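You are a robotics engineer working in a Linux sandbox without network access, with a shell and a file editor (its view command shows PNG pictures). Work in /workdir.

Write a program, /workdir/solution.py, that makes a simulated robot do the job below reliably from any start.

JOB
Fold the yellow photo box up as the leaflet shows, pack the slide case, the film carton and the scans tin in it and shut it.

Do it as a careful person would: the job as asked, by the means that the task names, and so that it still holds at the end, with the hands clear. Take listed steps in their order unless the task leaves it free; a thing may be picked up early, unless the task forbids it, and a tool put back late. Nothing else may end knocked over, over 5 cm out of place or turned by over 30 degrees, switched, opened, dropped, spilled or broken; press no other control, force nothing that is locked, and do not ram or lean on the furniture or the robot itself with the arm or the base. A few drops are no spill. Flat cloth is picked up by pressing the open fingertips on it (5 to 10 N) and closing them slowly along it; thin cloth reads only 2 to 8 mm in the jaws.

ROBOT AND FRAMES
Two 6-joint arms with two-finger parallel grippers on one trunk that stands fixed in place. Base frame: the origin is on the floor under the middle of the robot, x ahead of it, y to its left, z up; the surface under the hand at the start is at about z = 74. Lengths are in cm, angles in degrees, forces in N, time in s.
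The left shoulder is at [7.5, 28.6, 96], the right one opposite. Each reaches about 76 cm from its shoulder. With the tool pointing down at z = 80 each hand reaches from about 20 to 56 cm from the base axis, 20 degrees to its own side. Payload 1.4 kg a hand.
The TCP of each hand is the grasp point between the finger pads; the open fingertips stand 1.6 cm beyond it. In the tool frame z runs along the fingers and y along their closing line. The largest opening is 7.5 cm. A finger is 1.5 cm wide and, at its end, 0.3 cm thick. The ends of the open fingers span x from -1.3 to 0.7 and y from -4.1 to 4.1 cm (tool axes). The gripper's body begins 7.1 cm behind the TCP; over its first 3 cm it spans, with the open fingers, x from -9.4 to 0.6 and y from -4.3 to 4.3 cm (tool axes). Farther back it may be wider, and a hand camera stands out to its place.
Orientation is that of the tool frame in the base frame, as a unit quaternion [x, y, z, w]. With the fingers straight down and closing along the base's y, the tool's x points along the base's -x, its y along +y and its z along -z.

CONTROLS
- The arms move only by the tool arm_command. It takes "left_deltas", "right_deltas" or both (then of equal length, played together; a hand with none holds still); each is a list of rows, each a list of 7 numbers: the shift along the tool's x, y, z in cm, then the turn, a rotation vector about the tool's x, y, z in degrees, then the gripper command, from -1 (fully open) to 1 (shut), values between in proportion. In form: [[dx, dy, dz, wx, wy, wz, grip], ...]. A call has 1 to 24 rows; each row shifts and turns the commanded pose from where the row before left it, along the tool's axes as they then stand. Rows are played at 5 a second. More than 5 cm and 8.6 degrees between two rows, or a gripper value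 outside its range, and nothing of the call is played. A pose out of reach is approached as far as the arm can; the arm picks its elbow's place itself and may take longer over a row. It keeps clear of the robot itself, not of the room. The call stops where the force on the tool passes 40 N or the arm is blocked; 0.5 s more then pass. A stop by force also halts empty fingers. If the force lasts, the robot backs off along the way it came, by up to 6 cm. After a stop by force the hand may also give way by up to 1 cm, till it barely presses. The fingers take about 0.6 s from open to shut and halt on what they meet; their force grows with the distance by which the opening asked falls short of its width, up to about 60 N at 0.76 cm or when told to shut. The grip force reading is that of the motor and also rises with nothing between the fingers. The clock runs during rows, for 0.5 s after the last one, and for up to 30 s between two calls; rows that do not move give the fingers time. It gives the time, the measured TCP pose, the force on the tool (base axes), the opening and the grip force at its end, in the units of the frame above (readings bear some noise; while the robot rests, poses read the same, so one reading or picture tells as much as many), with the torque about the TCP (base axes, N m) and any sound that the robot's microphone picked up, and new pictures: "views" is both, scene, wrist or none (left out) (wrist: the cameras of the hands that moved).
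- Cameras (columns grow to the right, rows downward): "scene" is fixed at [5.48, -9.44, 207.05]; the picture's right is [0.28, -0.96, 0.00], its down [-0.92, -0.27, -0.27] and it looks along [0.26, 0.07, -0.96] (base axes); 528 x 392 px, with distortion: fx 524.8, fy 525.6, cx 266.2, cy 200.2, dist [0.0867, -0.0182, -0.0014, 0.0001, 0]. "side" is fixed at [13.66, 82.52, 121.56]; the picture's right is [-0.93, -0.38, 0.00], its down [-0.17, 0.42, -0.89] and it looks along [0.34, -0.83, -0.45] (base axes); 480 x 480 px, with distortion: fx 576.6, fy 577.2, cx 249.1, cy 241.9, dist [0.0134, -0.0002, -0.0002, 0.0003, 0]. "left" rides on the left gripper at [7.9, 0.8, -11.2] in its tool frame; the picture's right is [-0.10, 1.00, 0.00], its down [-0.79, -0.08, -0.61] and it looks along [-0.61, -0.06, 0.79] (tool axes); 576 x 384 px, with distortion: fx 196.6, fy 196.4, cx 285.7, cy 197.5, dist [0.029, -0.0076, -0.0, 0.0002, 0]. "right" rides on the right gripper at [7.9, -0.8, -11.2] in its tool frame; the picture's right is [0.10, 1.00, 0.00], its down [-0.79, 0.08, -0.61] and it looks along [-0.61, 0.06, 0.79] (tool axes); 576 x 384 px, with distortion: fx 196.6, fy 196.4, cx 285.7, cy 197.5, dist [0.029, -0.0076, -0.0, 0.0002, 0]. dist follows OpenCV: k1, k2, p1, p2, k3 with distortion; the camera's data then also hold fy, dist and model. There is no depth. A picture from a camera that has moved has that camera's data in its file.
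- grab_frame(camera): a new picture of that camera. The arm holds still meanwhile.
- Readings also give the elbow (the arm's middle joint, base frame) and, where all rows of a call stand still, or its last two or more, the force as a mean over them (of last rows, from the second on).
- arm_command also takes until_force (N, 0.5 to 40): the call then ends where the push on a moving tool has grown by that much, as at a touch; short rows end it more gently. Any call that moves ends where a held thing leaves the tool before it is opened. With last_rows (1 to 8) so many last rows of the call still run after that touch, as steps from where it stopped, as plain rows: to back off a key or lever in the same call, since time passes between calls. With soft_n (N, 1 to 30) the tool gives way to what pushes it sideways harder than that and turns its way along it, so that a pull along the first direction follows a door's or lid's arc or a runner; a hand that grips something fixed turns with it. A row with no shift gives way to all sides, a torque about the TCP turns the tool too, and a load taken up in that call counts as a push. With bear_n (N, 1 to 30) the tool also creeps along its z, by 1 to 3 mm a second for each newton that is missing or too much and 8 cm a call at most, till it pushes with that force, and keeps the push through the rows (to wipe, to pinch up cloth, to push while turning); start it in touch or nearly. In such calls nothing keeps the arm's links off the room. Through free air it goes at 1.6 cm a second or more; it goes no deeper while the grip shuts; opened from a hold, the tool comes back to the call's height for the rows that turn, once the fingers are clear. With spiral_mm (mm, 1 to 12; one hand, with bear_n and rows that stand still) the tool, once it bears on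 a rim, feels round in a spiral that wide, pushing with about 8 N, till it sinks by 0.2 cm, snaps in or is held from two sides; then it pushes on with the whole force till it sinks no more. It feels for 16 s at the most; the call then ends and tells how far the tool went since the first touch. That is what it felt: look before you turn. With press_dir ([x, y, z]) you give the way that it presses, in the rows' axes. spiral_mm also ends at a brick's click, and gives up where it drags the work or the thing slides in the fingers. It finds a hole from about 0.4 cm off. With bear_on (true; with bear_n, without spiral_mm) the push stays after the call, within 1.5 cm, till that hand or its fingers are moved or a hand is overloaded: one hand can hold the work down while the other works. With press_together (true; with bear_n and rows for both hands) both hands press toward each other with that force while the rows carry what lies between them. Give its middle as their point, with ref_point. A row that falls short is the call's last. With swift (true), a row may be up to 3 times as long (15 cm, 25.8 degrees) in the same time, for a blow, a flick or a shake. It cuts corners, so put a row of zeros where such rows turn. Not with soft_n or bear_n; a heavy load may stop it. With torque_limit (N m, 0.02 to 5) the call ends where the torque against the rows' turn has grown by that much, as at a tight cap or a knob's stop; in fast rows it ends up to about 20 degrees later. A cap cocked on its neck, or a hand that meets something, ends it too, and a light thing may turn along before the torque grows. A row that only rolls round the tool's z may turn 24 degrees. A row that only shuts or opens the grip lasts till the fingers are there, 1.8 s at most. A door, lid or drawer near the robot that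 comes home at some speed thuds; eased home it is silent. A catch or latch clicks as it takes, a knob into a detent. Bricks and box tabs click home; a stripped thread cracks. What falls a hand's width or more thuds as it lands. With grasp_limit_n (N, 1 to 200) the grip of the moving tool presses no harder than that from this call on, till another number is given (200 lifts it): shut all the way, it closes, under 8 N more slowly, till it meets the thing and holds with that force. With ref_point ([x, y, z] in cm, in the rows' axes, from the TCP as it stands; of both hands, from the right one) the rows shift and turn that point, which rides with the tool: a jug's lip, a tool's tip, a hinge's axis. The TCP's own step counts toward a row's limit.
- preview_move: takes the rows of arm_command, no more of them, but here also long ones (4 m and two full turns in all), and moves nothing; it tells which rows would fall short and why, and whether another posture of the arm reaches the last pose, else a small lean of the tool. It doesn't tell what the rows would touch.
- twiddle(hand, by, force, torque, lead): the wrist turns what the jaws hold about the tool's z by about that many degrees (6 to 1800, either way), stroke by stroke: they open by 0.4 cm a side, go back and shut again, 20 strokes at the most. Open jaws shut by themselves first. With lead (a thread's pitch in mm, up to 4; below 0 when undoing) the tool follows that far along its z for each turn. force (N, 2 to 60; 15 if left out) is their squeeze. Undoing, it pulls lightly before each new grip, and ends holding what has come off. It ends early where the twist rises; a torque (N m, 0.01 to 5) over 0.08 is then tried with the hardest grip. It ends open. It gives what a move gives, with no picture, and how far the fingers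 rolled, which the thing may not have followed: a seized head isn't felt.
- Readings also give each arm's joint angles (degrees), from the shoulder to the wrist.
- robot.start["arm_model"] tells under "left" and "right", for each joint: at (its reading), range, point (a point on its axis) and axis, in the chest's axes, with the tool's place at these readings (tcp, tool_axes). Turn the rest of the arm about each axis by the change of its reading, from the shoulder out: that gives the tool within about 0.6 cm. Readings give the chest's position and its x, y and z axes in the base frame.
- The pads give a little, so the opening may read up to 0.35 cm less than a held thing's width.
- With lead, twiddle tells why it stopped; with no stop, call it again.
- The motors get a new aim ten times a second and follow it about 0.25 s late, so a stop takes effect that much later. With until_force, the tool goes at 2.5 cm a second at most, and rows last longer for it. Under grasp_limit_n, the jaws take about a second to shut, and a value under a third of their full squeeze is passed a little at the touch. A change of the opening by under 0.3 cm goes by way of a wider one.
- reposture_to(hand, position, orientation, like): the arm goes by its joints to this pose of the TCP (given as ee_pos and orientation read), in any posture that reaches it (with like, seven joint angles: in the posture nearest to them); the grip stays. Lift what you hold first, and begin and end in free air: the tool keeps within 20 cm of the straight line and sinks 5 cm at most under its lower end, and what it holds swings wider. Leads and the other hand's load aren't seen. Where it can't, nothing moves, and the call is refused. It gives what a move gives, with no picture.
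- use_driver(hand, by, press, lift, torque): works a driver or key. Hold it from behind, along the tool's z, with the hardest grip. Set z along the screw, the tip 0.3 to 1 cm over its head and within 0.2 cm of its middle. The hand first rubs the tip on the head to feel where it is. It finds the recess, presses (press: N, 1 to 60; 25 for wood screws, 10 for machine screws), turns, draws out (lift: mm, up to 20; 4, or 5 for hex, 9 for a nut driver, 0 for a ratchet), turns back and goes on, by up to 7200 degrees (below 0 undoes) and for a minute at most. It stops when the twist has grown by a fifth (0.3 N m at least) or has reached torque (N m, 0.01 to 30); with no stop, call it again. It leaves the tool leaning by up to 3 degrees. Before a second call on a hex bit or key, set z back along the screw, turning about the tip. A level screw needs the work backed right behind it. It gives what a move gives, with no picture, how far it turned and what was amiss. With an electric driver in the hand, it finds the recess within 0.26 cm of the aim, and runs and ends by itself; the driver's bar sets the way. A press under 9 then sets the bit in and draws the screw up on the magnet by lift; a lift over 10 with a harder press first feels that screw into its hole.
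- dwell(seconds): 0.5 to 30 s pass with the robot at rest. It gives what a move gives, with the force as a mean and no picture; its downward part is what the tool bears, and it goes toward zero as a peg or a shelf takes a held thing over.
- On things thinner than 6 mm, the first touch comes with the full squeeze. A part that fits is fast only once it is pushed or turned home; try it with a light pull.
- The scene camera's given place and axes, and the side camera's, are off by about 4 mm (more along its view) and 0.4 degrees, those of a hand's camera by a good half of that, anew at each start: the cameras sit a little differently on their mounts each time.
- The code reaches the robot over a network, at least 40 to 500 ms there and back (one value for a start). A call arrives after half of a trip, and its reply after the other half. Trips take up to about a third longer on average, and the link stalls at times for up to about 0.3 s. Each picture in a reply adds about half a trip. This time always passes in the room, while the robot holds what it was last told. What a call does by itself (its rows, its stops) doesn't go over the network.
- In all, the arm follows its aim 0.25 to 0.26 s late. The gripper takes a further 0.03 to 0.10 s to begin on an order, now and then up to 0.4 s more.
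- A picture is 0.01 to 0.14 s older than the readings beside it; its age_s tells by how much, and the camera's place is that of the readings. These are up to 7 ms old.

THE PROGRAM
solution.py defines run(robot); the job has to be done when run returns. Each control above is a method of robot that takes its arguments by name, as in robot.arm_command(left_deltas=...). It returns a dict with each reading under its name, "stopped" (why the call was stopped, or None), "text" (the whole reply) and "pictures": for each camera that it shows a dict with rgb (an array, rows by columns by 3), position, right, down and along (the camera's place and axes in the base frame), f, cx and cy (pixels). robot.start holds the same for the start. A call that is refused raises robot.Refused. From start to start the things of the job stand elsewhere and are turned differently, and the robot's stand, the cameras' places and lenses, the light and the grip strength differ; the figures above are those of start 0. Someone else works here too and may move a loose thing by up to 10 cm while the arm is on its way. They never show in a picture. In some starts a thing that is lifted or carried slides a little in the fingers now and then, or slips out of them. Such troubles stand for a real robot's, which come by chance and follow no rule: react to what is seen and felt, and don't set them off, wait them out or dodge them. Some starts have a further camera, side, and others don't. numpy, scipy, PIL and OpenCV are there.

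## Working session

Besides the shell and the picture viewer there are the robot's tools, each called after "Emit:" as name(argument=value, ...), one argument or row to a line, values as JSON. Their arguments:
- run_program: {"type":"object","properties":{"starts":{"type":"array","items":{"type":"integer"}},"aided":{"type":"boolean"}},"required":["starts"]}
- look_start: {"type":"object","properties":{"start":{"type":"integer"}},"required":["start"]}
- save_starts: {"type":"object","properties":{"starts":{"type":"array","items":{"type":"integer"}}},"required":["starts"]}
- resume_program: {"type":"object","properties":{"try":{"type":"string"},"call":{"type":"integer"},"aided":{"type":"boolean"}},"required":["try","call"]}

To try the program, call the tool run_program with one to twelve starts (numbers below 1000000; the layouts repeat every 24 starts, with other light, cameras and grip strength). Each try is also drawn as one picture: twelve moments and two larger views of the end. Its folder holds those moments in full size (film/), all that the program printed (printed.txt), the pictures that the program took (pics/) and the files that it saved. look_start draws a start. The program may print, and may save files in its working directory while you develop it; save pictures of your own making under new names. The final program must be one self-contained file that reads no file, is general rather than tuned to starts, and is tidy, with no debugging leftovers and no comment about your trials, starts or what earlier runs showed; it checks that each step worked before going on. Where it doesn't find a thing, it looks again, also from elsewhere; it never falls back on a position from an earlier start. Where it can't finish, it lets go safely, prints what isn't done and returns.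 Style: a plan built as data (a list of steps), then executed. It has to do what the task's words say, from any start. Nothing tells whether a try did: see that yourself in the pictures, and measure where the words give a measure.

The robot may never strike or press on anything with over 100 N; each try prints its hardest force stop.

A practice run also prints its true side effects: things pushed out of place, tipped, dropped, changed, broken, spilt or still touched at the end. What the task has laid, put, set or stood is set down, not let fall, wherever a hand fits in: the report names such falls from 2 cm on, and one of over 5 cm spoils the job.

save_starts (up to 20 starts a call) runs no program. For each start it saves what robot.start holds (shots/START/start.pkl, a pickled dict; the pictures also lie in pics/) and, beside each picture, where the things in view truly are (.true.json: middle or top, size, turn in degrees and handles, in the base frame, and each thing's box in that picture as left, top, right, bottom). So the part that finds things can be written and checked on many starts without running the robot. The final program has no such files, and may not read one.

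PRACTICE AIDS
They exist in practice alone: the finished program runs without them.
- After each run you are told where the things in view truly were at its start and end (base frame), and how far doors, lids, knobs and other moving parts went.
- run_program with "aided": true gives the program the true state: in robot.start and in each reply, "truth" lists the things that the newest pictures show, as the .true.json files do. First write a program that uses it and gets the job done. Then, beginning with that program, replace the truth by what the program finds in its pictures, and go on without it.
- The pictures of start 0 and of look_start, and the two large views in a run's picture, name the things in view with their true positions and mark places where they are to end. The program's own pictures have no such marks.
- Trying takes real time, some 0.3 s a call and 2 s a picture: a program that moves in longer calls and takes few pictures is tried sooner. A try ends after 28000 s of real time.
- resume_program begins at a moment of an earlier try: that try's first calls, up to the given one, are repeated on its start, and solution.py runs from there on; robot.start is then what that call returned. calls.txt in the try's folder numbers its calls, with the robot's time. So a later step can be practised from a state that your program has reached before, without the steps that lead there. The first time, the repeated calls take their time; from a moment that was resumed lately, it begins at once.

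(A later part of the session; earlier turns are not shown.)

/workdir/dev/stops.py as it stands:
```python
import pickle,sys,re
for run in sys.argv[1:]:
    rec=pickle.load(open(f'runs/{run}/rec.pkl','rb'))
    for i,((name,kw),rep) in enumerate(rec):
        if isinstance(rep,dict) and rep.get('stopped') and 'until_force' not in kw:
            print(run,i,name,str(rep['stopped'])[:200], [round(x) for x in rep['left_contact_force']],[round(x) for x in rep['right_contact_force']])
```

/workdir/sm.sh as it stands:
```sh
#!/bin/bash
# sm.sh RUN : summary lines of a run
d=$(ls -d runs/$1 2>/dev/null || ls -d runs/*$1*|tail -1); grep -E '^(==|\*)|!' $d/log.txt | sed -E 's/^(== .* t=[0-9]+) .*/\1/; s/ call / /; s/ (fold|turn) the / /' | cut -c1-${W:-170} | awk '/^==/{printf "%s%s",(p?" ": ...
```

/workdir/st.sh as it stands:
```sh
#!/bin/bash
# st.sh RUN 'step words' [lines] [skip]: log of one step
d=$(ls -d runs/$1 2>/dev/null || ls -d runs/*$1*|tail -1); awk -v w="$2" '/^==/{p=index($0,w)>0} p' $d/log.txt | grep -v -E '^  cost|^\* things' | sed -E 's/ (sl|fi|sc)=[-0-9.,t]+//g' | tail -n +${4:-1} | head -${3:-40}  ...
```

```bash
cd /workdir; for s in 118 142 103 127 104 109; do echo "#### $s"; W=150 ./sm.sh 057_start$s | grep -v '^==' | head -20; done; python3 dev/stops.py 057_start104 057_start142
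```

```text
#### 118
* things sl[49.7 23.9 -61.9]e[-0.4 -0.1 1.1] fi[57.7 -2.0 -94.2]e[-0.2 -0.0 -0.2] sc[35.4 -7.2 0.0]e[-0.1 -0.1 -84.0]
* box [26.0 20.5 33.1] leaflet [32.0 45.3 44.4] edge [43, 18, 21] 4s
* things sl[49.8 24.0 -61.9]e[-0.3 -0.0 1.1] fi[57.7 -2.0 -94.2]e[-0.2 -0.0 -0.2] sc[35.4 -7.1 0.0]e[-0.1 -0.0 -84.0]
* place [30 20 35] 0s
* aside slide case left [44.0 -16.0 -90.0] 4.8 tilt 32 skew 14
* spot sl[49.9 24.3 -61.9]e[-0.2 0.3 1.1] fi[57.7 -2.0 -94.2]e[-0.2 -0.0 -0.2] sc[35.4 -7.1 0.0]e[-0.1 -0.0 -84.0]
* spot sl[44.0 -16.4 -84.4]e[0.2 0.0 -0.4] fi[57.7 -2.0 -94.2]e[-0.2 -0.0 -0.2] sc[35.4 -7.1 0.0]e[-0.1 -0.0 -84.0]
* drag [3.5 -0.7 0.0]
* carried [27.9 20.5 33.3]
* drag [1.6 -0.5 0.0]
* RECOVER ['the box was not seen']
* things sl[43.8 -16.4 -84.4]e[-0.0 0.0 -0.4] fi[57.9 -1.9 -94.2]e[-0.0 0.1 -0.2] sc[35.5 -7.0 0.0]e[-0.0 0.1 -84.0]
* things sl[43.8 -16.4 -84.4]e[-0.0 0.0 -0.4] fi[57.9 -1.9 -94.2]e[-0.0 0.1 -0.2] sc[35.5 -7.0 0.0]e[-0.0 0.1 -84.0]
* place [30 20 35] 0s
* drag [1.5 -0.1 0.0]
* carried [28.4 20.4 33.6]
* drag [1.1 -0.4 0.0]
* carried [28.6 20.0 33.4]
* drag [0.9 -0.0 0.0]
* carried [29.4 20.0 34.2]
#### 142
* things sl[50.0 23.7 -63.3]e[-0.1 -0.3 -0.3] fi[57.8 -2.4 -94.2]e[-0.1 -0.4 -0.2] sc[35.1 -7.6 0.0]e[-0.4 -0.5 -84.0]
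* box [26.0 20.3 32.6] leaflet [32.3 45.0 43.6] edge [42, 17, 11] 4s
* things sl[50.1 24.0 -63.3]e[0.0 0.0 -0.3] fi[57.8 -2.1 -95.6]e[-0.1 -0.1 -1.6] sc[35.1 -7.2 0.0]e[-0.4 -0.1 -84.0]
* place [37 2 10] 7s
* aside slide case left [54.0 10.0 0.0] 4.8 tilt 16 skew 0
* spot sl[49.8 24.1 -63.3]e[-0.3 0.1 -0.3] fi[57.8 -2.1 -95.6]e[-0.1 -0.1 -1.6] sc[35.1 -7.2 0.0]e[-0.4 -0.1 -84.0]
* spot sl[54.3 9.9 0.0]e[0.1 -0.4 -1.0] fi[57.8 -2.1 -95.6]e[-0.1 -0.1 -1.6] sc[35.1 -7.2 0.0]e[-0.4 -0.1 -84.0]
* aside scans tin right [48.0 -24.0 0.0] 4.8 tilt 0 skew 0
* spot sl[54.3 9.9 0.0]e[0.1 -0.4 -1.0] fi[57.8 -2.1 -95.6]e[-0.1 -0.1 -1.6] sc[35.0 -7.3 0.0]e[-0.5 -0.2 -84.0]
* spot sl[54.3 9.9 0.0]e[0.1 -0.4 -1.0] fi[57.8 -2.1 -95.6]e[-0.1 -0.1 -1.6] sc[48.1 -23.9 0.0]e[-0.4 -0.6 -84.0]
* carried [36.9 2.0 10.4]
* things sl[54.3 10.1 1.4]e[0.1 -0.2 0.4] fi[57.9 -2.2 -95.6]e[-0.0 -0.2 -1.6] sc[48.3 -23.7 0.0]e[-0.2 -0.4 -84.0]
* place [34 0 -5] 1s
* carried [33.6 -0.1 -5.6]
293 r a-0.0 I[-0.8 2.3] O[0.2 2.2] r-0 F[0 -1 5] g1.0 !stopped in row 5 (right hand): the held thing left the tool; the commanded pose is now the meas
297 r a0.0 I[-0.8 1.9] O[0.2 2.0] r4 F[1 -2 21] g1.0 !heard: click, click LS=89 RS=89 WT=82 IW=98
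* decide 0 FW=90 WT=79 IW=100 
368 l a0.1 I[-2.3 0.5] O[-0.7 1.9] r43 F[0 0 4] g2.2 !stopped in row 11 (left hand): the force on the tool passed its limit at 40 N (the readings are 
* pack slide case left [-3.6 0.3 -90.0] 7.3 tilt 16 skew 0
* spot sl[54.1 9.8 0.0]e[-0.1 -0.5 -1.0] fi[58.0 -2.1 -94.2]e[0.1 -0.1 -0.2] sc[48.4 -23.6 0.0]e[-0.1 -0.3 -84.0]
#### 103
* things sl[47.8 -8.0 -73.1]e[0.1 -0.0 -0.1] fi[59.6 0.5 -26.7]e[0.3 0.0 1.3] sc[34.1 -6.6 0.0]e[0.1 -0.0 -25.0]
* box [45.2 18.8 -4.6] leaflet [66.0 30.7 8.9] edge [23, 23, 23] 4s
* things sl[47.8 -8.0 -73.1]e[0.1 -0.0 -0.1] fi[59.6 0.5 -28.1]e[0.3 -0.0 -0.1] sc[34.1 -6.6 0.0]e[0.1 -0.0 -25.0]
* place [43 18 -5] 0s
* aside slide case right [36.0 -26.0 0.0] 4.8 tilt 0 skew 0
* spot sl[47.8 -8.1 -73.1]e[0.1 -0.1 -0.1] fi[59.6 0.5 -28.1]e[0.3 -0.0 -0.1] sc[34.1 -6.6 0.0]e[0.1 -0.0 -25.0]
* spot sl[36.2 -26.0 0.0]e[-0.2 -0.4 -1.0] fi[59.6 0.5 -28.1]e[0.3 -0.0 -0.1] sc[34.1 -6.6 0.0]e[0.1 -0.0 -25.0]
* aside film carton left [44.0 -18.0 -60.0] 4.8 tilt 40 skew 0
* spot sl[36.2 -26.0 0.0]e[-0.2 -0.4 -1.0] fi[59.6 0.3 -28.1]e[0.3 -0.2 -0.1] sc[34.1 -6.6 0.0]e[0.1 -0.0 -25.0]
* spot sl[36.2 -26.0 0.0]e[-0.2 -0.4 -1.0] fi[44.3 -18.3 -60.0]e[-0.0 -0.7 0.0] sc[34.1 -6.6 0.0]e[0.1 -0.0 -25.0]
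* drag [-2.2 -0.6 -0.0]
* carried [43.4 18.1 -4.9]
* things sl[36.4 -25.9 0.0]e[-0.0 -0.3 -1.0] fi[44.4 -17.7 -59.1]e[0.1 -0.1 0.9] sc[34.0 -6.8 0.0]e[0.0 -0.2 -25.0]
* place [40 4 -5] 12s
* aside film carton right [48.0 -28.0 0.0] 4.8 tilt 0 skew 0
* spot sl[36.4 -25.9 0.0]e[-0.0 -0.3 -1.0] fi[44.3 -17.7 -60.5]e[-0.0 -0.1 -0.5] sc[34.0 -6.8 0.0]e[0.0 -0.2 -25.0]
* spot sl[36.4 -25.9 0.0]e[-0.0 -0.3 -1.0] fi[48.1 -28.1 0.0]e[-0.2 -0.4 0.0] sc[34.0 -6.8 0.0]e[0.0 -0.2 -25.0]
* aside scans tin right [28.0 -28.0 90.0] 4.8 tilt 0 skew 0
* spot sl[36.4 -25.9 0.0]e[-0.0 -0.3 -1.0] fi[48.1 -28.1 0.0]e[-0.2 -0.4 0.0] sc[33.8 -6.9 0.0]e[-0.2 -0.3 -25.0]
* spot sl[36.4 -25.9 0.0]e[-0.0 -0.3 -1.0] fi[48.1 -28.1 0.0]e[-0.2 -0.4 0.0] sc[28.2 -28.1 90.0]e[-0.3 -0.6 -26.0]
#### 127
* things sl[48.1 -8.4 -73.1]e[0.4 -0.4 -0.1] fi[59.8 0.1 -28.1]e[0.5 -0.4 -0.1] sc[34.3 -7.0 0.0]e[0.3 -0.4 -25.0]
* box [45.4 18.5 -4.6] leaflet [66.7 31.3 8.0] edge [24, 24, 24] 4s
* things sl[48.1 -8.4 -73.1]e[0.4 -0.4 -0.1] fi[59.7 0.1 -29.5]e[0.4 -0.4 -1.5] sc[34.4 -7.0 0.0]e[0.4 -0.4 -25.0]
* place [43 18 -5] 0s
* aside slide case right [36.0 -26.0 0.0] 4.8 tilt 0 skew 0
* spot sl[48.0 -8.2 -74.5]e[0.3 -0.2 -1.5] fi[59.7 0.1 -29.5]e[0.4 -0.4 -1.5] sc[34.4 -7.0 0.0]e[0.4 -0.4 -25.0]
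* spot sl[36.1 -25.8 1.4]e[-0.1 -0.3 0.4] fi[59.7 0.1 -29.5]e[0.4 -0.4 -1.5] sc[34.4 -7.0 0.0]e[0.4 -0.4 -25.0]
* aside film carton left [44.0 -18.0 -60.0] 4.8 tilt 40 skew 0
* spot sl[36.1 -25.8 1.4]e[-0.1 -0.3 0.4] fi[59.8 0.3 -28.1]e[0.5 -0.2 -0.1] sc[34.4 -7.0 0.0]e[0.4 -0.4 -25.0]
* spot sl[36.1 -25.8 1.4]e[-0.1 -0.3 0.4] fi[44.2 -18.8 -60.0]e[0.1 -0.9 0.0] sc[34.4 -7.0 0.0]e[0.4 -0.4 -25.0]
* drag [-2.4 -0.7 -0.0]
* carried [43.7 18.6 -4.9]
* drag [-0.7 -0.6 -0.0]
* carried [43.3 18.2 -4.6]
* things sl[36.4 -25.8 0.0]e[0.2 -0.3 -1.0] fi[44.4 -18.1 -61.9]e[0.3 -0.2 -1.9] sc[34.2 -6.8 0.0]e[0.2 -0.2 -25.0]
* place [42 0 0] 6s
* aside film carton right [46.0 -30.0 0.0] 4.8 tilt 0 skew 0
* spot sl[36.4 -25.8 0.0]e[0.2 -0.3 -1.0] fi[44.2 -18.0 -60.5]e[0.1 -0.1 -0.5] sc[34.2 -6.8 0.0]e[0.2 -0.2 -25.0]
* spot sl[36.4 -25.8 0.0]e[0.2 -0.3 -1.0] fi[46.3 -30.0 0.0]e[-0.1 -0.5 0.0] sc[34.2 -6.8 0.0]e[0.2 -0.2 -25.0]
* aside scans tin right [28.0 -30.0 60.0] 4.8 tilt 0 skew 0
#### 104
* things sl[71.7 -15.2 60.5]e[0.2 0.2 1.5] fi[61.7 -9.8 50.6]e[0.1 0.0 0.6] sc[39.9 -4.9 0.0]e[0.0 -0.1 42.0]
* box [46.8 20.5 12.2] leaflet [73.7 25.7 -0.9] edge [33, 33, 33] 3s
35 l a-0.5 I[-0.6 0.6] O[3.3 3.6] r37 F[-1 -4 8] g4.9 !stopped in row 8 (left hand): the force on the tool passed its limit at 40 N (the readings are 
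66 l a-0.1 I[-2.7 0.6] O[-1.1 1.5] r29 F[-2 -3 3] g1.8 !stopped in row 7 (left hand): the force on the tool passed its limit at 40 N (the readings are
* things sl[71.7 -15.3 60.5]e[0.2 0.1 1.5] fi[61.7 -9.9 50.6]e[0.1 -0.1 0.6] sc[39.9 -4.9 0.0]e[0.0 -0.1 42.0]
* place [49 10 25] 2s
* aside film carton right [40.0 -26.0 0.0] 4.8 tilt 32 skew 0
* spot sl[71.7 -15.3 60.5]e[0.2 0.1 1.5] fi[62.2 -10.3 50.6]e[0.6 -0.5 0.6] sc[39.9 -4.9 0.0]e[0.0 -0.1 42.0]
* spot sl[71.7 -15.3 60.5]e[0.2 0.1 1.5] fi[40.1 -26.1 -1.4]e[0.2 -0.7 -0.4] sc[39.9 -4.9 0.0]e[0.0 -0.1 42.0]
* aside scans tin right [50.0 -30.0 0.0] 4.8 tilt 0 skew 0
* spot sl[71.7 -15.3 60.5]e[0.2 0.1 1.5] fi[40.1 -26.1 -1.4]e[0.2 -0.7 -0.4] sc[40.0 -5.1 0.0]e[0.1 -0.3 42.0]
* spot sl[71.7 -15.3 60.5]e[0.2 0.1 1.5] fi[40.1 -26.1 -1.4]e[0.2 -0.7 -0.4] sc[50.0 -30.0 0.0]e[0.0 -0.4 41.0]
* carried [49.4 10.3 23.7]
* things sl[71.5 -15.4 60.5]e[0.0 0.0 1.5] fi[39.9 -25.6 0.0]e[-0.0 -0.2 1.0] sc[50.0 -29.8 0.0]e[-0.0 -0.2 41.0]
* place [43 0 -15] 3s
* carried [43.8 0.2 -15.6]
251 r a0.8 I[13.1 0.8] r-42 F[0 3 3] g0.0 !stopped in row 5 (right hand): the force on the tool passed its limit at 40 N (the readings are from after 
253 r a0.9 I[13.1 0.8] r-43 F[4 9 13] g0.0 !stopped in row 2 (right hand): the force on the tool passed its limit at 55 N (the readings are from after
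254 r a0.9 I[13.1 0.8] r-42 F[3 9 14] g0.0 !stopped in row 3 (right hand): the force on the tool passed its limit at 55 N (the readings are from after
* RECOVER ['the front wall did not come up']
#### 109
* things sl[28.6 -26.3 32.3]e[0.2 0.0 0.3] fi[29.8 -11.8 -66.1]e[0.2 0.1 -0.1] sc[43.8 -14.5 0.0]e[0.3 0.2 -45.0]
* box [35.8 13.9 22.4] leaflet [53.7 9.7 7.1] edge [23, 18, 17] 5s
* things sl[28.5 -26.4 32.3]e[0.1 -0.1 0.3] fi[29.6 -11.8 -66.1]e[-0.0 0.1 -0.1] sc[43.5 -14.6 0.0]e[0.0 0.1 -45.0]
* place [34 8 5] 6s
* aside film carton right [40.0 -26.0 0.0] 4.8 tilt 0 skew 0
* spot sl[28.5 -26.4 32.3]e[0.1 -0.1 0.3] fi[29.6 -11.9 -66.1]e[-0.0 -0.0 -0.1] sc[43.5 -14.6 0.0]e[0.0 0.1 -45.0]
* spot sl[28.5 -26.4 32.3]e[0.1 -0.1 0.3] fi[40.4 -26.0 0.0]e[0.1 -0.4 0.0] sc[43.5 -14.6 0.0]e[0.0 0.1 -45.0]
* aside scans tin right [48.0 -34.0 30.0] 4.8 tilt 0 skew 0
* spot sl[28.5 -26.4 32.3]e[0.1 -0.1 0.3] fi[40.4 -26.0 0.0]e[0.1 -0.4 0.0] sc[43.5 -14.8 0.0]e[0.0 -0.1 -45.0]
* spot sl[28.5 -26.4 32.3]e[0.1 -0.1 0.3] fi[40.4 -26.0 0.0]e[0.1 -0.4 0.0] sc[48.2 -34.1 30.0]e[0.2 -0.3 -46.0]
* carried [34.0 8.0 5.5]
* carried [34.1 7.8 5.7]
* carried [33.9 8.0 5.5]
* carried [33.8 8.0 5.5]
* things sl[28.5 -26.3 32.3]e[0.1 0.0 0.3] fi[40.4 -25.4 -1.4]e[0.1 0.2 -1.4] sc[48.2 -33.6 0.0]e[0.2 0.2 -76.0]
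* place [34 8 5] 8s
* carried [33.8 7.3 5.6]
* carried [34.0 6.6 5.4]
* RECOVER ['the box was not seen']
* things sl[28.5 -26.3 32.3]e[0.1 0.0 0.3] fi[40.5 -25.4 -1.4]e[0.2 0.2 -1.4] sc[48.3 -33.6 0.0]e[0.3 0.2 -76.0]
057_start104 35 arm_command stopped in row 8 (left hand): the force on the tool passed its limit at 40 N (the readings are from after the stop); the commanded pose is now the measured one [-4, 0, 8] [0, 0, 0]
057_start104 66 arm_command stopped in row 7 (left hand): the force on the tool passed its limit at 40 N (the readings are from after the stop); the commanded pose is now the measured one [-3, 1, 3] [-1, 1, 1]
057_start104 251 arm_command stopped in row 5 (right hand): the force on the tool passed its limit at 40 N (the readings are from after the stop); the commanded pose is now the measured one [0, 1, 7] [-1, -3, 3]
057_start104 253 arm_command stopped in row 2 (right hand): the force on the tool passed its limit at 55 N (the readings are from after the stop); the commanded pose is now the measured one [-2, 2, 2] [-6, -8, 13]
057_start104 254 arm_command stopped in row 3 (right hand): the force on the tool passed its limit at 55 N (the readings are from after the stop); the commanded pose is now the measured one [-2, 1, 1] [-5, -8, 14]
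057_start104 453 dwell stopped (left hand): the arm was blocked; the commanded pose is now the measured one [-4, 1, 10] [-3, -4, 0]
057_start142 293 arm_command stopped in row 5 (right hand): the held thing left the tool; the commanded pose is now the measured one [0, 0, -1] [0, 1, 5]
057_start142 368 arm_command stopped in row 11 (left hand): the force on the tool passed its limit at 40 N (the readings are from after the stop); the commanded pose is now the measured one [0, 0, 4] [0, -1, 0]
```

View /workdir/runs/057_start118/film.png

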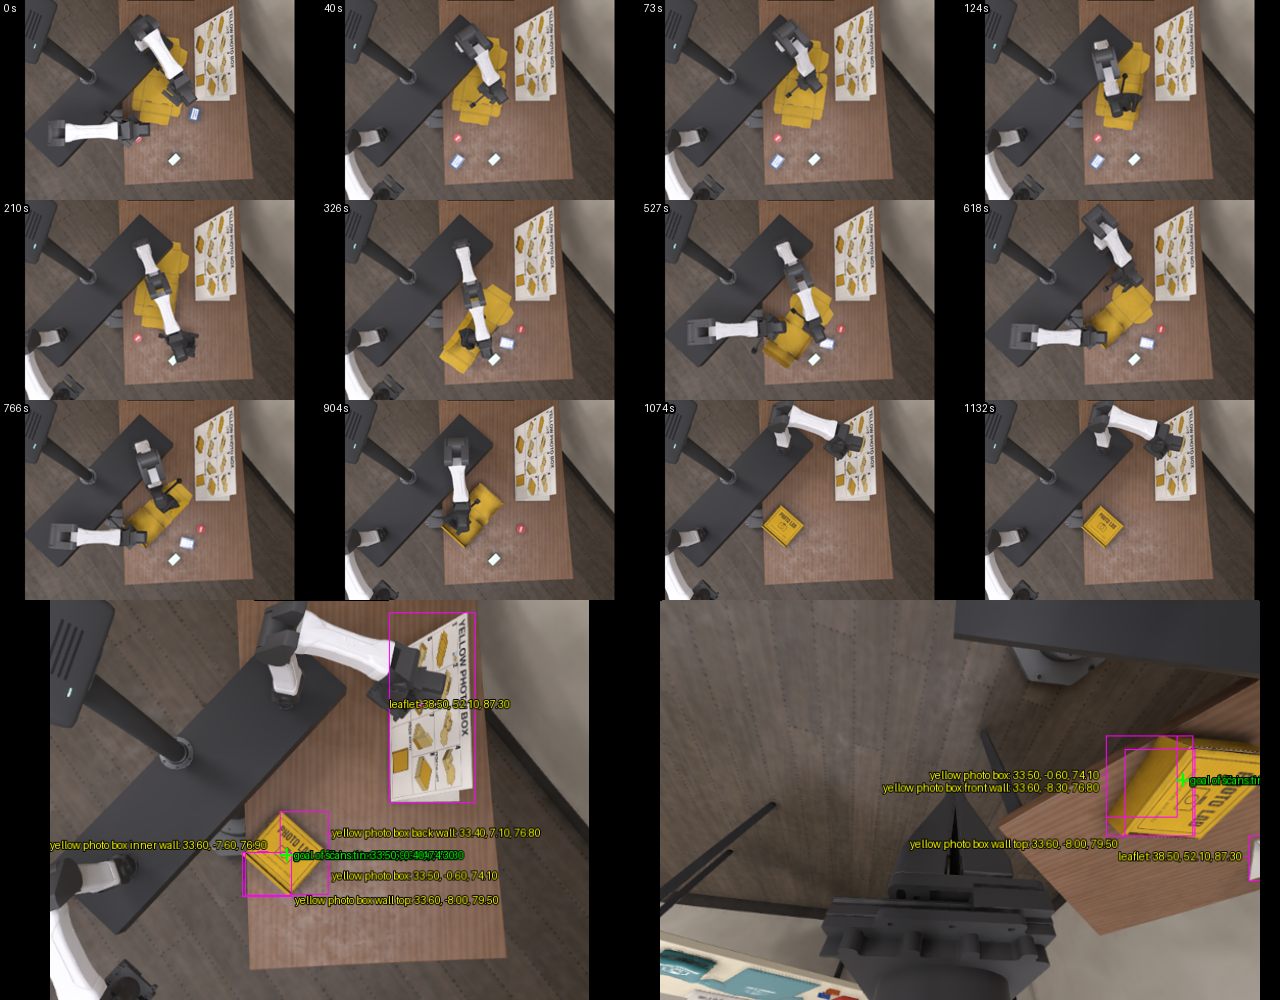

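```bash
cd /workdir && for s in 109 118 104 103; do echo "#### $s"; W=110 ./sm.sh 057_start$s | grep -v -E '^\* (spot|things|aside|pack)' | cut -c1-330; done
```

```text
#### 109
* box [35.8 13.9 22.4] leaflet [53.7 9.7 7.1] edge [23, 18, 17] 5s
== left side up 6 t=5 == right side up 43 t=97 == lift the edge of the inner wall 81 t=184 == left back ear in 103 t=227
* place [34 8 5] 6s
* carried [34.0 8.0 5.5]
* carried [34.1 7.8 5.7]
* carried [33.9 8.0 5.5]
* carried [33.8 8.0 5.5]
* place [34 8 5] 8s
* carried [33.8 7.3 5.6]
* carried [34.0 6.6 5.4]
* RECOVER ['the box was not seen']
* place [36 6 10] 8s
* carried [35.2 5.9 9.8]
== right back ear in 214 t=490 == left front ear in 221 t=507 == right front ear in 236 t=541 == front wall up 249 t=569 == set the left side upright 263 t=602 == set the right side upright 277 t=628 == roll the inner wall over the ears 286 t=645
* place [32 2 -5] 1s
* carried [31.8 2.1 -5.4]
335 r a-0.1 I[-0.8 2.2] O[0.3 2.2] r0 F[3 -1 22] g1.1 !heard: click, click LS=89 RS=89 WT=81 IW=99 B=33.0,2.2,
* decide 0 FW=89 WT=79 IW=100 
== left wing up 339 t=751 == right wing up 381 t=850 == flap up 419 t=942 == back wall up 450 t=1002 == pack the slide case 474 t=1060
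== pack the film carton 492 t=1098
== pack the scans tin 508 t=1135
== shut the lid 522 t=1169
* ajar lift 0.23
* decide 0 BW=87 LID=91 FLAP=88 
* decide 0 BW=88 LID=91 FLAP=88 
== END 561 t=1278
The box is folded, packed and shut.
#### 118
* box [26.0 20.5 33.1] leaflet [32.0 45.3 44.4] edge [43, 18, 21] 4s
== right side up 6 t=4
* place [30 20 35] 0s
* drag [3.5 -0.7 0.0]
* carried [27.9 20.5 33.3]
* drag [1.6 -0.5 0.0]
* RECOVER ['the box was not seen']
* place [30 20 35] 0s
* drag [1.5 -0.1 0.0]
* carried [28.4 20.4 33.6]
* drag [1.1 -0.4 0.0]
* carried [28.6 20.0 33.4]
* drag [0.9 -0.0 0.0]
* carried [29.4 20.0 34.2]
== left side up 96 t=172
* place [40 -2 10] 6s
* carried [40.1 -2.5 10.5]
== lift the edge of the inner wall 181 t=345 == left back ear in 208 t=390 == right back ear in 220 t=414 == left front ear in 233 t=439 == right front ear in 247 t=467 == front wall up 261 t=492 == set the left side upright 271 t=513 == set the right side upright 285 t=533 == roll the inner wall over the ears 296 t=550
* place [34 0 -5] 0s
* carried [33.9 -0.1 -5.5]
330 r a0.4 I[-0.6 2.4] O[0.4 2.4] r0 F[0 -1 20] g1.0 !heard: click, click LS=89 RS=89 WT=86 IW=94
* decide 0 FW=90 WT=79 IW=100 
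== left wing up 334 t=614 == right wing up 369 t=688 == flap up 412 t=773 == back wall up 438 t=816 == pack the slide case 460 t=864
== pack the film carton 480 t=903
== pack the scans tin 497 t=938
== shut the lid 516 t=974
* ajar lift -0.05
* decide 0 BW=88 LID=90 FLAP=88 
* decide 2 BW=96 LID=83 FLAP=72 
* RECOVER ['the lid does not stay shut']
* decide 0 BW=88 LID=92 FLAP=91 
== END 572 t=1131
The box is folded, packed and shut.
#### 104
* box [46.8 20.5 12.2] leaflet [73.7 25.7 -0.9] edge [33, 33, 33] 3s
== right side up 6 t=4
35 l a-0.5 I[-0.6 0.6] O[3.3 3.6] r37 F[-1 -4 8] g4.9 !stopped in row 8 (left hand): the force on the tool pas
66 l a-0.1 I[-2.7 0.6] O[-1.1 1.5] r29 F[-2 -3 3] g1.8 !stopped in row 7 (left hand): the force on the tool pa
== left side up 70 t=114
* place [49 10 25] 2s
* carried [49.4 10.3 23.7]
== lift the edge of the inner wall 152 t=284 == left back ear in 180 t=329 == right back ear in 193 t=356 == left front ear in 200 t=371 == right front ear in 215 t=401
* place [43 0 -15] 3s
* carried [43.8 0.2 -15.6]
== front wall up 240 t=452
251 r a0.8 I[13.1 0.8] r-42 F[0 3 3] g0.0 !stopped in row 5 (right hand): the force on the tool passed its lim
253 r a0.9 I[13.1 0.8] r-43 F[4 9 13] g0.0 !stopped in row 2 (right hand): the force on the tool passed its li
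254 r a0.9 I[13.1 0.8] r-42 F[3 9 14] g0.0 !stopped in row 3 (right hand): the force on the tool passed its li
* RECOVER ['the front wall did not come up']
== set the left side upright 273 t=512 == set the right side upright 288 t=537 == roll the inner wall over the ears 302 t=561
* place [43 0 -15] 0s
* carried [43.1 0.0 -15.1]
349 r a0.1 I[-0.7 2.2] O[0.3 2.2] r0 F[3 0 19] g1.0 !heard: click, click LS=89 RS=89 LBE=95 WT=81 IW=99 B=44.4
* decide 0 FW=90 WT=79 IW=100 
== left wing up 353 t=647
* place [52 0 15] 1s
* carried [52.0 0.0 15.2]
* carried [51.9 0.1 15.3]
* carried [52.0 -0.1 15.2]
== right wing up 414 t=767
453 l a-0.1 I[-3.1 1.1] O[-2.6 1.6] r46 F[-2 -3 9] g0.6 !stopped (left hand): the arm was blocked; the command
== flap up 456 t=840 == back wall up 490 t=898
* place [43 4 -10] 1s
* carried [42.6 4.0 -10.5]
== pack the slide case 522 t=965
* drag [-8.5 -3.1 0.0]
== pack the film carton 563 t=1046
== pack the scans tin 579 t=1079
== shut the lid 593 t=1108
* ajar lift 0.08
* decide 0 BW=87 LID=91 FLAP=88 
* decide 0 BW=89 LID=91 FLAP=88 
== END 632 t=1204
The box is folded, packed and shut.
#### 103
* box [45.2 18.8 -4.6] leaflet [66.0 30.7 8.9] edge [23, 23, 23] 4s
== right side up 6 t=2
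* place [43 18 -5] 0s
* drag [-2.2 -0.6 -0.0]
* carried [43.4 18.1 -4.9]
== left side up 92 t=161
* place [40 4 -5] 12s
* carried [40.2 3.2 -5.1]
== lift the edge of the inner wall 180 t=332 == left back ear in 212 t=380 == right back ear in 224 t=404 == left front ear in 237 t=426 == right front ear in 251 t=452 == front wall up 265 t=476 == set the left side upright 279 t=501 == set the right side upright 292 t=519 == roll the inner wall over the ears 306 t=540
328 r a0.2 I[-0.6 2.4] O[0.4 2.4] r0 F[-1 0 6] g1.0 !stopped in row 7 (right hand): the held thing left the to
332 r a0.1 I[-0.8 2.3] O[0.2 2.4] r5 F[1 -1 6] g1.0 !stopped in row 6 (right hand): the held thing left the to
* decide 1 FW=54 WT=39 IW=68 
* RECOVER ['the tabs of the inner wall have not clicked in']
360 r a-0.1 I[-0.8 2.3] O[0.2 2.3] r-0 F[-1 -0 6] g1.0 !stopped in row 5 (right hand): the held thing left the
364 r a-0.1 I[-0.7 2.1] O[0.3 2.2] r5 F[-1 -0 6] g1.0 !stopped in row 7 (right hand): the held thing left the 
* decide 1 FW=54 WT=39 IW=68 
* RECOVER ['the tabs of the inner wall have not clicked in']
392 r a0.1 I[-0.7 2.1] O[0.3 2.1] r-0 F[3 1 17] g1.0 !heard: click, click LS=89 RS=89 WT=80 IW=100 B=39.2,2.7,
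* decide 0 FW=89 WT=79 IW=100 
== left wing up 397 t=675
* place [46 2 15] 2s
* carried [45.8 2.0 15.6]
== right wing up 444 t=765 == flap up 488 t=842 == back wall up 521 t=891
* place [37 6 0] 2s
* carried [36.9 6.0 -0.4]
== pack the slide case 554 t=956
== pack the film carton 570 t=984
== pack the scans tin 586 t=1015
== shut the lid 600 t=1044
* ajar lift -0.10
* decide 0 BW=87 LID=91 FLAP=88 
* decide 0 BW=87 LID=92 FLAP=88 
== END 641 t=1137
The box is folded, packed and shut.
```

```bash
cd /workdir && W=200 ./st.sh 057_start104 'front wall up' 36; echo; W=170 ./st.sh 057_start103 'roll the inner' 36 8
```

```text
== fold the front wall up call 240 t=452 LS=81 RS=56 LFE=97 RFE=97 LBE=96 RBE=91 IW=21
241 l [1.0 9.6 8.2] F[0 1 -2] g0.0 
244 l [0.2 4.0 7.4] F[-5 1 1] g0.0 
245 l [-0.2 4.2 0.5] F[-2 -0 7] g0.0 
246 l [-0.3 4.2 0.3] F[-2 1 20] g0.0 
  stance right [  1.5  27.    8.  180. ] left
249 r a0.0 I[13.1 5.9] r-41 F[-1 -0 0] g0.0 
250 look right moved [-0.0 0.2 0.1] err [-0.2 -0.3 -0.2] 184 LS:69>70(81) 
251 r a0.8 I[13.1 0.8] r-42 F[0 3 3] g0.0 !stopped in row 5 (right hand): the force on the tool passed its limit at 40 N (the readings are from after the 
252 r a0.8 I[13.2 0.7] r-42 F[12 17 27] g0.0 
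253 r a0.9 I[13.1 0.8] r-43 F[4 9 13] g0.0 !stopped in row 2 (right hand): the force on the tool passed its limit at 55 N (the readings are from after the 
254 r a0.9 I[13.1 0.8] r-42 F[3 9 14] g0.0 !stopped in row 3 (right hand): the force on the tool passed its limit at 55 N (the readings are from after the 
255 r a-0.0 I[7.9 12.0] r-30 F[-0 0 -2] g0.0 RS=57 LFE=96 RFE=96 LBE=95 FW=7 B=45.0,5.6,-14
256 look right moved [0.9 2.5 -1.8] err [-1.0 -2.4 -2.0] 140 FW:48>21(7) IW:25>21(21) LS:70>70(81) 
* RECOVER ['the front wall did not come up']
257 l [0.2 1.0 9.2] F[0 0 -2] g0.0 
260 look scene moved [0.9 2.0 1.6] err [-0.1 -0.4 -0.4] 525 FW:21>12(7) LS:70>82(81) 
263 l [-0.2 4.0 7.4] F[-2 0 -0] g0.0 
264 l [-0.3 4.1 0.5] F[-2 1 6] g0.0 
265 l [-0.4 4.1 0.3] F[-2 -1 19] g0.0 
  stance right [ -1.5   0.    8.  180. ] left
267 r a-0.0 I[13.2 6.0] r-42 F[0 0 2] g0.0 
268 look right moved [-0.2 -0.1 -0.1] err [-0.3 -0.5 -0.5] 296 
269 r a-0.1 I[13.2 0.8] r-41 F[0 0 2] g0.0 
270 r a-0.2 I[-1.9 8.6] r-30 F[3 3 2] g0.0 FW=90 WT=7 IW=34
271 r a-0.2 I[-1.9 8.6] r-30 F[2 3 3] g0.0 
272 r a0.1 I[8.0 11.9] r-30 F[-0 -1 -2] g0.0 RFE=97 FW=86 WT=5 IW=32
273 look right moved [-0.0 0.2 0.1] err [-0.3 -0.3 -0.4] 325 FW:48>60(86) WT:0>0(5) IW:25>20(32) 

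  stance right [  5.3   0.    0.  180. ] left
316 r a0.0 I[8.1 10.7] O[13.1 7.3] r-34 F[-0 -1 1] g6.0 LS=92 RS=92 LBE=117 RBE=122
317 look right moved [-0.0 0.0 0.0] err [0.3 -0.3 -0.6] 373 LS:81>81(92) LBE:93>93(117) RS:87>86(92) RBE:87>87(123) RBE=123
318 r a-0.1 I[7.4 7.7] O[12.4 4.3] r-35 F[-1 1 2] g6.0 LBE=118 RBE=124
319 r a-0.0 I[-3.5 4.9] O[1.9 4.1] r-8 F[2 2 4] g5.4 FW=91 WT=15 IW=90
320 r a0.0 I[-3.1 4.1] O[1.1 3.8] r-4 F[2 2 4] g4.2 FW=89 WT=14 IW=105
321 l [0.4 2.7 10.4] F[1 -0 -2] g7.5 LS=87 RS=86 RFE=93 LBE=94 RBE=89 FW=88 IW=106
322 r a-0.1 I[-3.5 3.1] O[0.4 3.1] r0 F[3 2 3] g3.9 LS=84 LFE=90 RFE=91 FW=90 WT=12 IW=116 B=40.2,2.7,-4
323 r a0.0 I[-3.0 2.7] O[0.3 2.7] r0 F[-1 0 14] g3.3 RFE=90 LBE=93 WT=17 IW=120 B=40.3,2.8,-4
324 r a-0.0 I[-2.6 2.3] O[0.3 2.3] r-0 F[-3 -1 16] g2.9 LS=85 WT=24 B=40.2,2.8,-4
325 r a-0.0 I[-1.3 2.1] O[0.2 2.1] r-1 F[1 1 5] g1.6 LS=87 RS=87 WT=41 IW=124
326 r a0.0 I[-0.6 2.2] O[0.2 2.2] r-0 F[2 2 4] g0.8 LS=88 RS=88 WT=58 IW=121 BW=-1 B=40.4,3.0,-4,t1
327 r a0.4 I[-0.8 2.1] O[0.2 2.1] r-0 F[-1 0 2] g1.1 WT=54 BW=0 B=40.2,2.9,-4
328 r a0.2 I[-0.6 2.4] O[0.4 2.4] r0 F[-1 0 6] g1.0 !stopped in row 7 (right hand): the held thing left the tool; the commanded pose is now the measured one WT=59 IW=119 
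329 r a0.4 I[-0.7 1.9] O[0.4 1.9] r0 F[-5 -1 2] g1.1 RBE=88 WT=56 IW=120 B=40.1,2.8,-3
330 r a0.3 I[-1.1 1.9] O[-0.3 2.0] r3 F[3 3 2] g0.8 WT=58 IW=121 B=40.5,3.4,-5,t1
331 r a0.2 I[-1.0 1.8] O[0.1 1.9] r4 F[4 3 3] g1.1 WT=57 B=40.5,3.1,-5
332 r a0.1 I[-0.8 2.3] O[0.2 2.4] r5 F[1 -1 6] g1.0 !stopped in row 6 (right hand): the held thing left the tool; the commanded pose is now the measured one WT=62 IW=118 
333 r a0.4 I[-0.8 1.8] O[0.3 1.8] r4 F[-4 -2 1] g1.1 WT=59 IW=119 BW=0 B=40.4,2.9,-4
334 r a0.2 I[-1.5 1.7] O[1.0 1.7] r0 F[-3 -1 3] g2.5 LS=87 RS=87 FW=89 WT=52 IW=107 B=40.2,2.5,-1
335 r a-0.1 I[-2.0 8.7] O[2.0 8.7] r-0 F[-3 -2 0] g4.0 LS=80 RS=86 LFE=87 RFE=88 FW=52 WT=33 IW=72 B=40.0,2.9,-3
* decide 1 FW=54 WT=39 IW=68 
* RECOVER ['the tabs of the inner wall have not clicked in']
339 look scene moved [0.0 0.3 1.2] err [0.4 -0.2 0.2] 597 
342 l [-0.1 4.1 12.6] F[-0 1 1] g7.5 
343 look left moved [-0.1 0.0 -0.1] err [0.3 -0.2 0.1] 269 
344 l [0.0 4.1 7.5] F[-1 -0 2] g7.5 
345 l [0.0 4.1 5.6] F[1 -1 1] g7.5 
346 l [0.1 2.6 4.9] F[-3 -1 13] g7.4 LS=86 RS=90 LBE=110 RBE=113 B=39.9,2.9,-3
  stance right [  5.3   0.    0.  180. ] left
348 r a0.0 I[8.0 10.7] O[13.0 7.3] r-34 F[2 -1 1] g6.0 LS=92 RS=92 LFE=89 RFE=89 LBE=117 RBE=125
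349 look right moved [-0.1 -0.1 -0.0] err [0.3 -0.3 0.0] 388 LS:82>82(92) LBE:92>91(117) RBE:84>83(125) 
350 r a0.1 I[-1.6 7.0] O[4.6 2.7] r-35 F[0 0 1] g7.5 RBE=126
351 r a0.0 I[-6.0 5.8] O[-0.5 3.9] r-20 F[2 4 1] g5.8 LFE=90 RFE=90 LBE=120 RBE=130 FW=87 IW=71 B=39.9,3.5,-6
352 r a-0.2 I[-3.6 4.2] O[0.7 3.9] r-5 F[2 1 5] g4.4 FW=76 WT=38 IW=86
353 l [0.3 2.8 10.0] F[1 1 -2] g7.5 LS=91 LFE=89 RFE=89 LBE=94 RBE=89 WT=36 IW=88 B=40.0,3.5,-5
```

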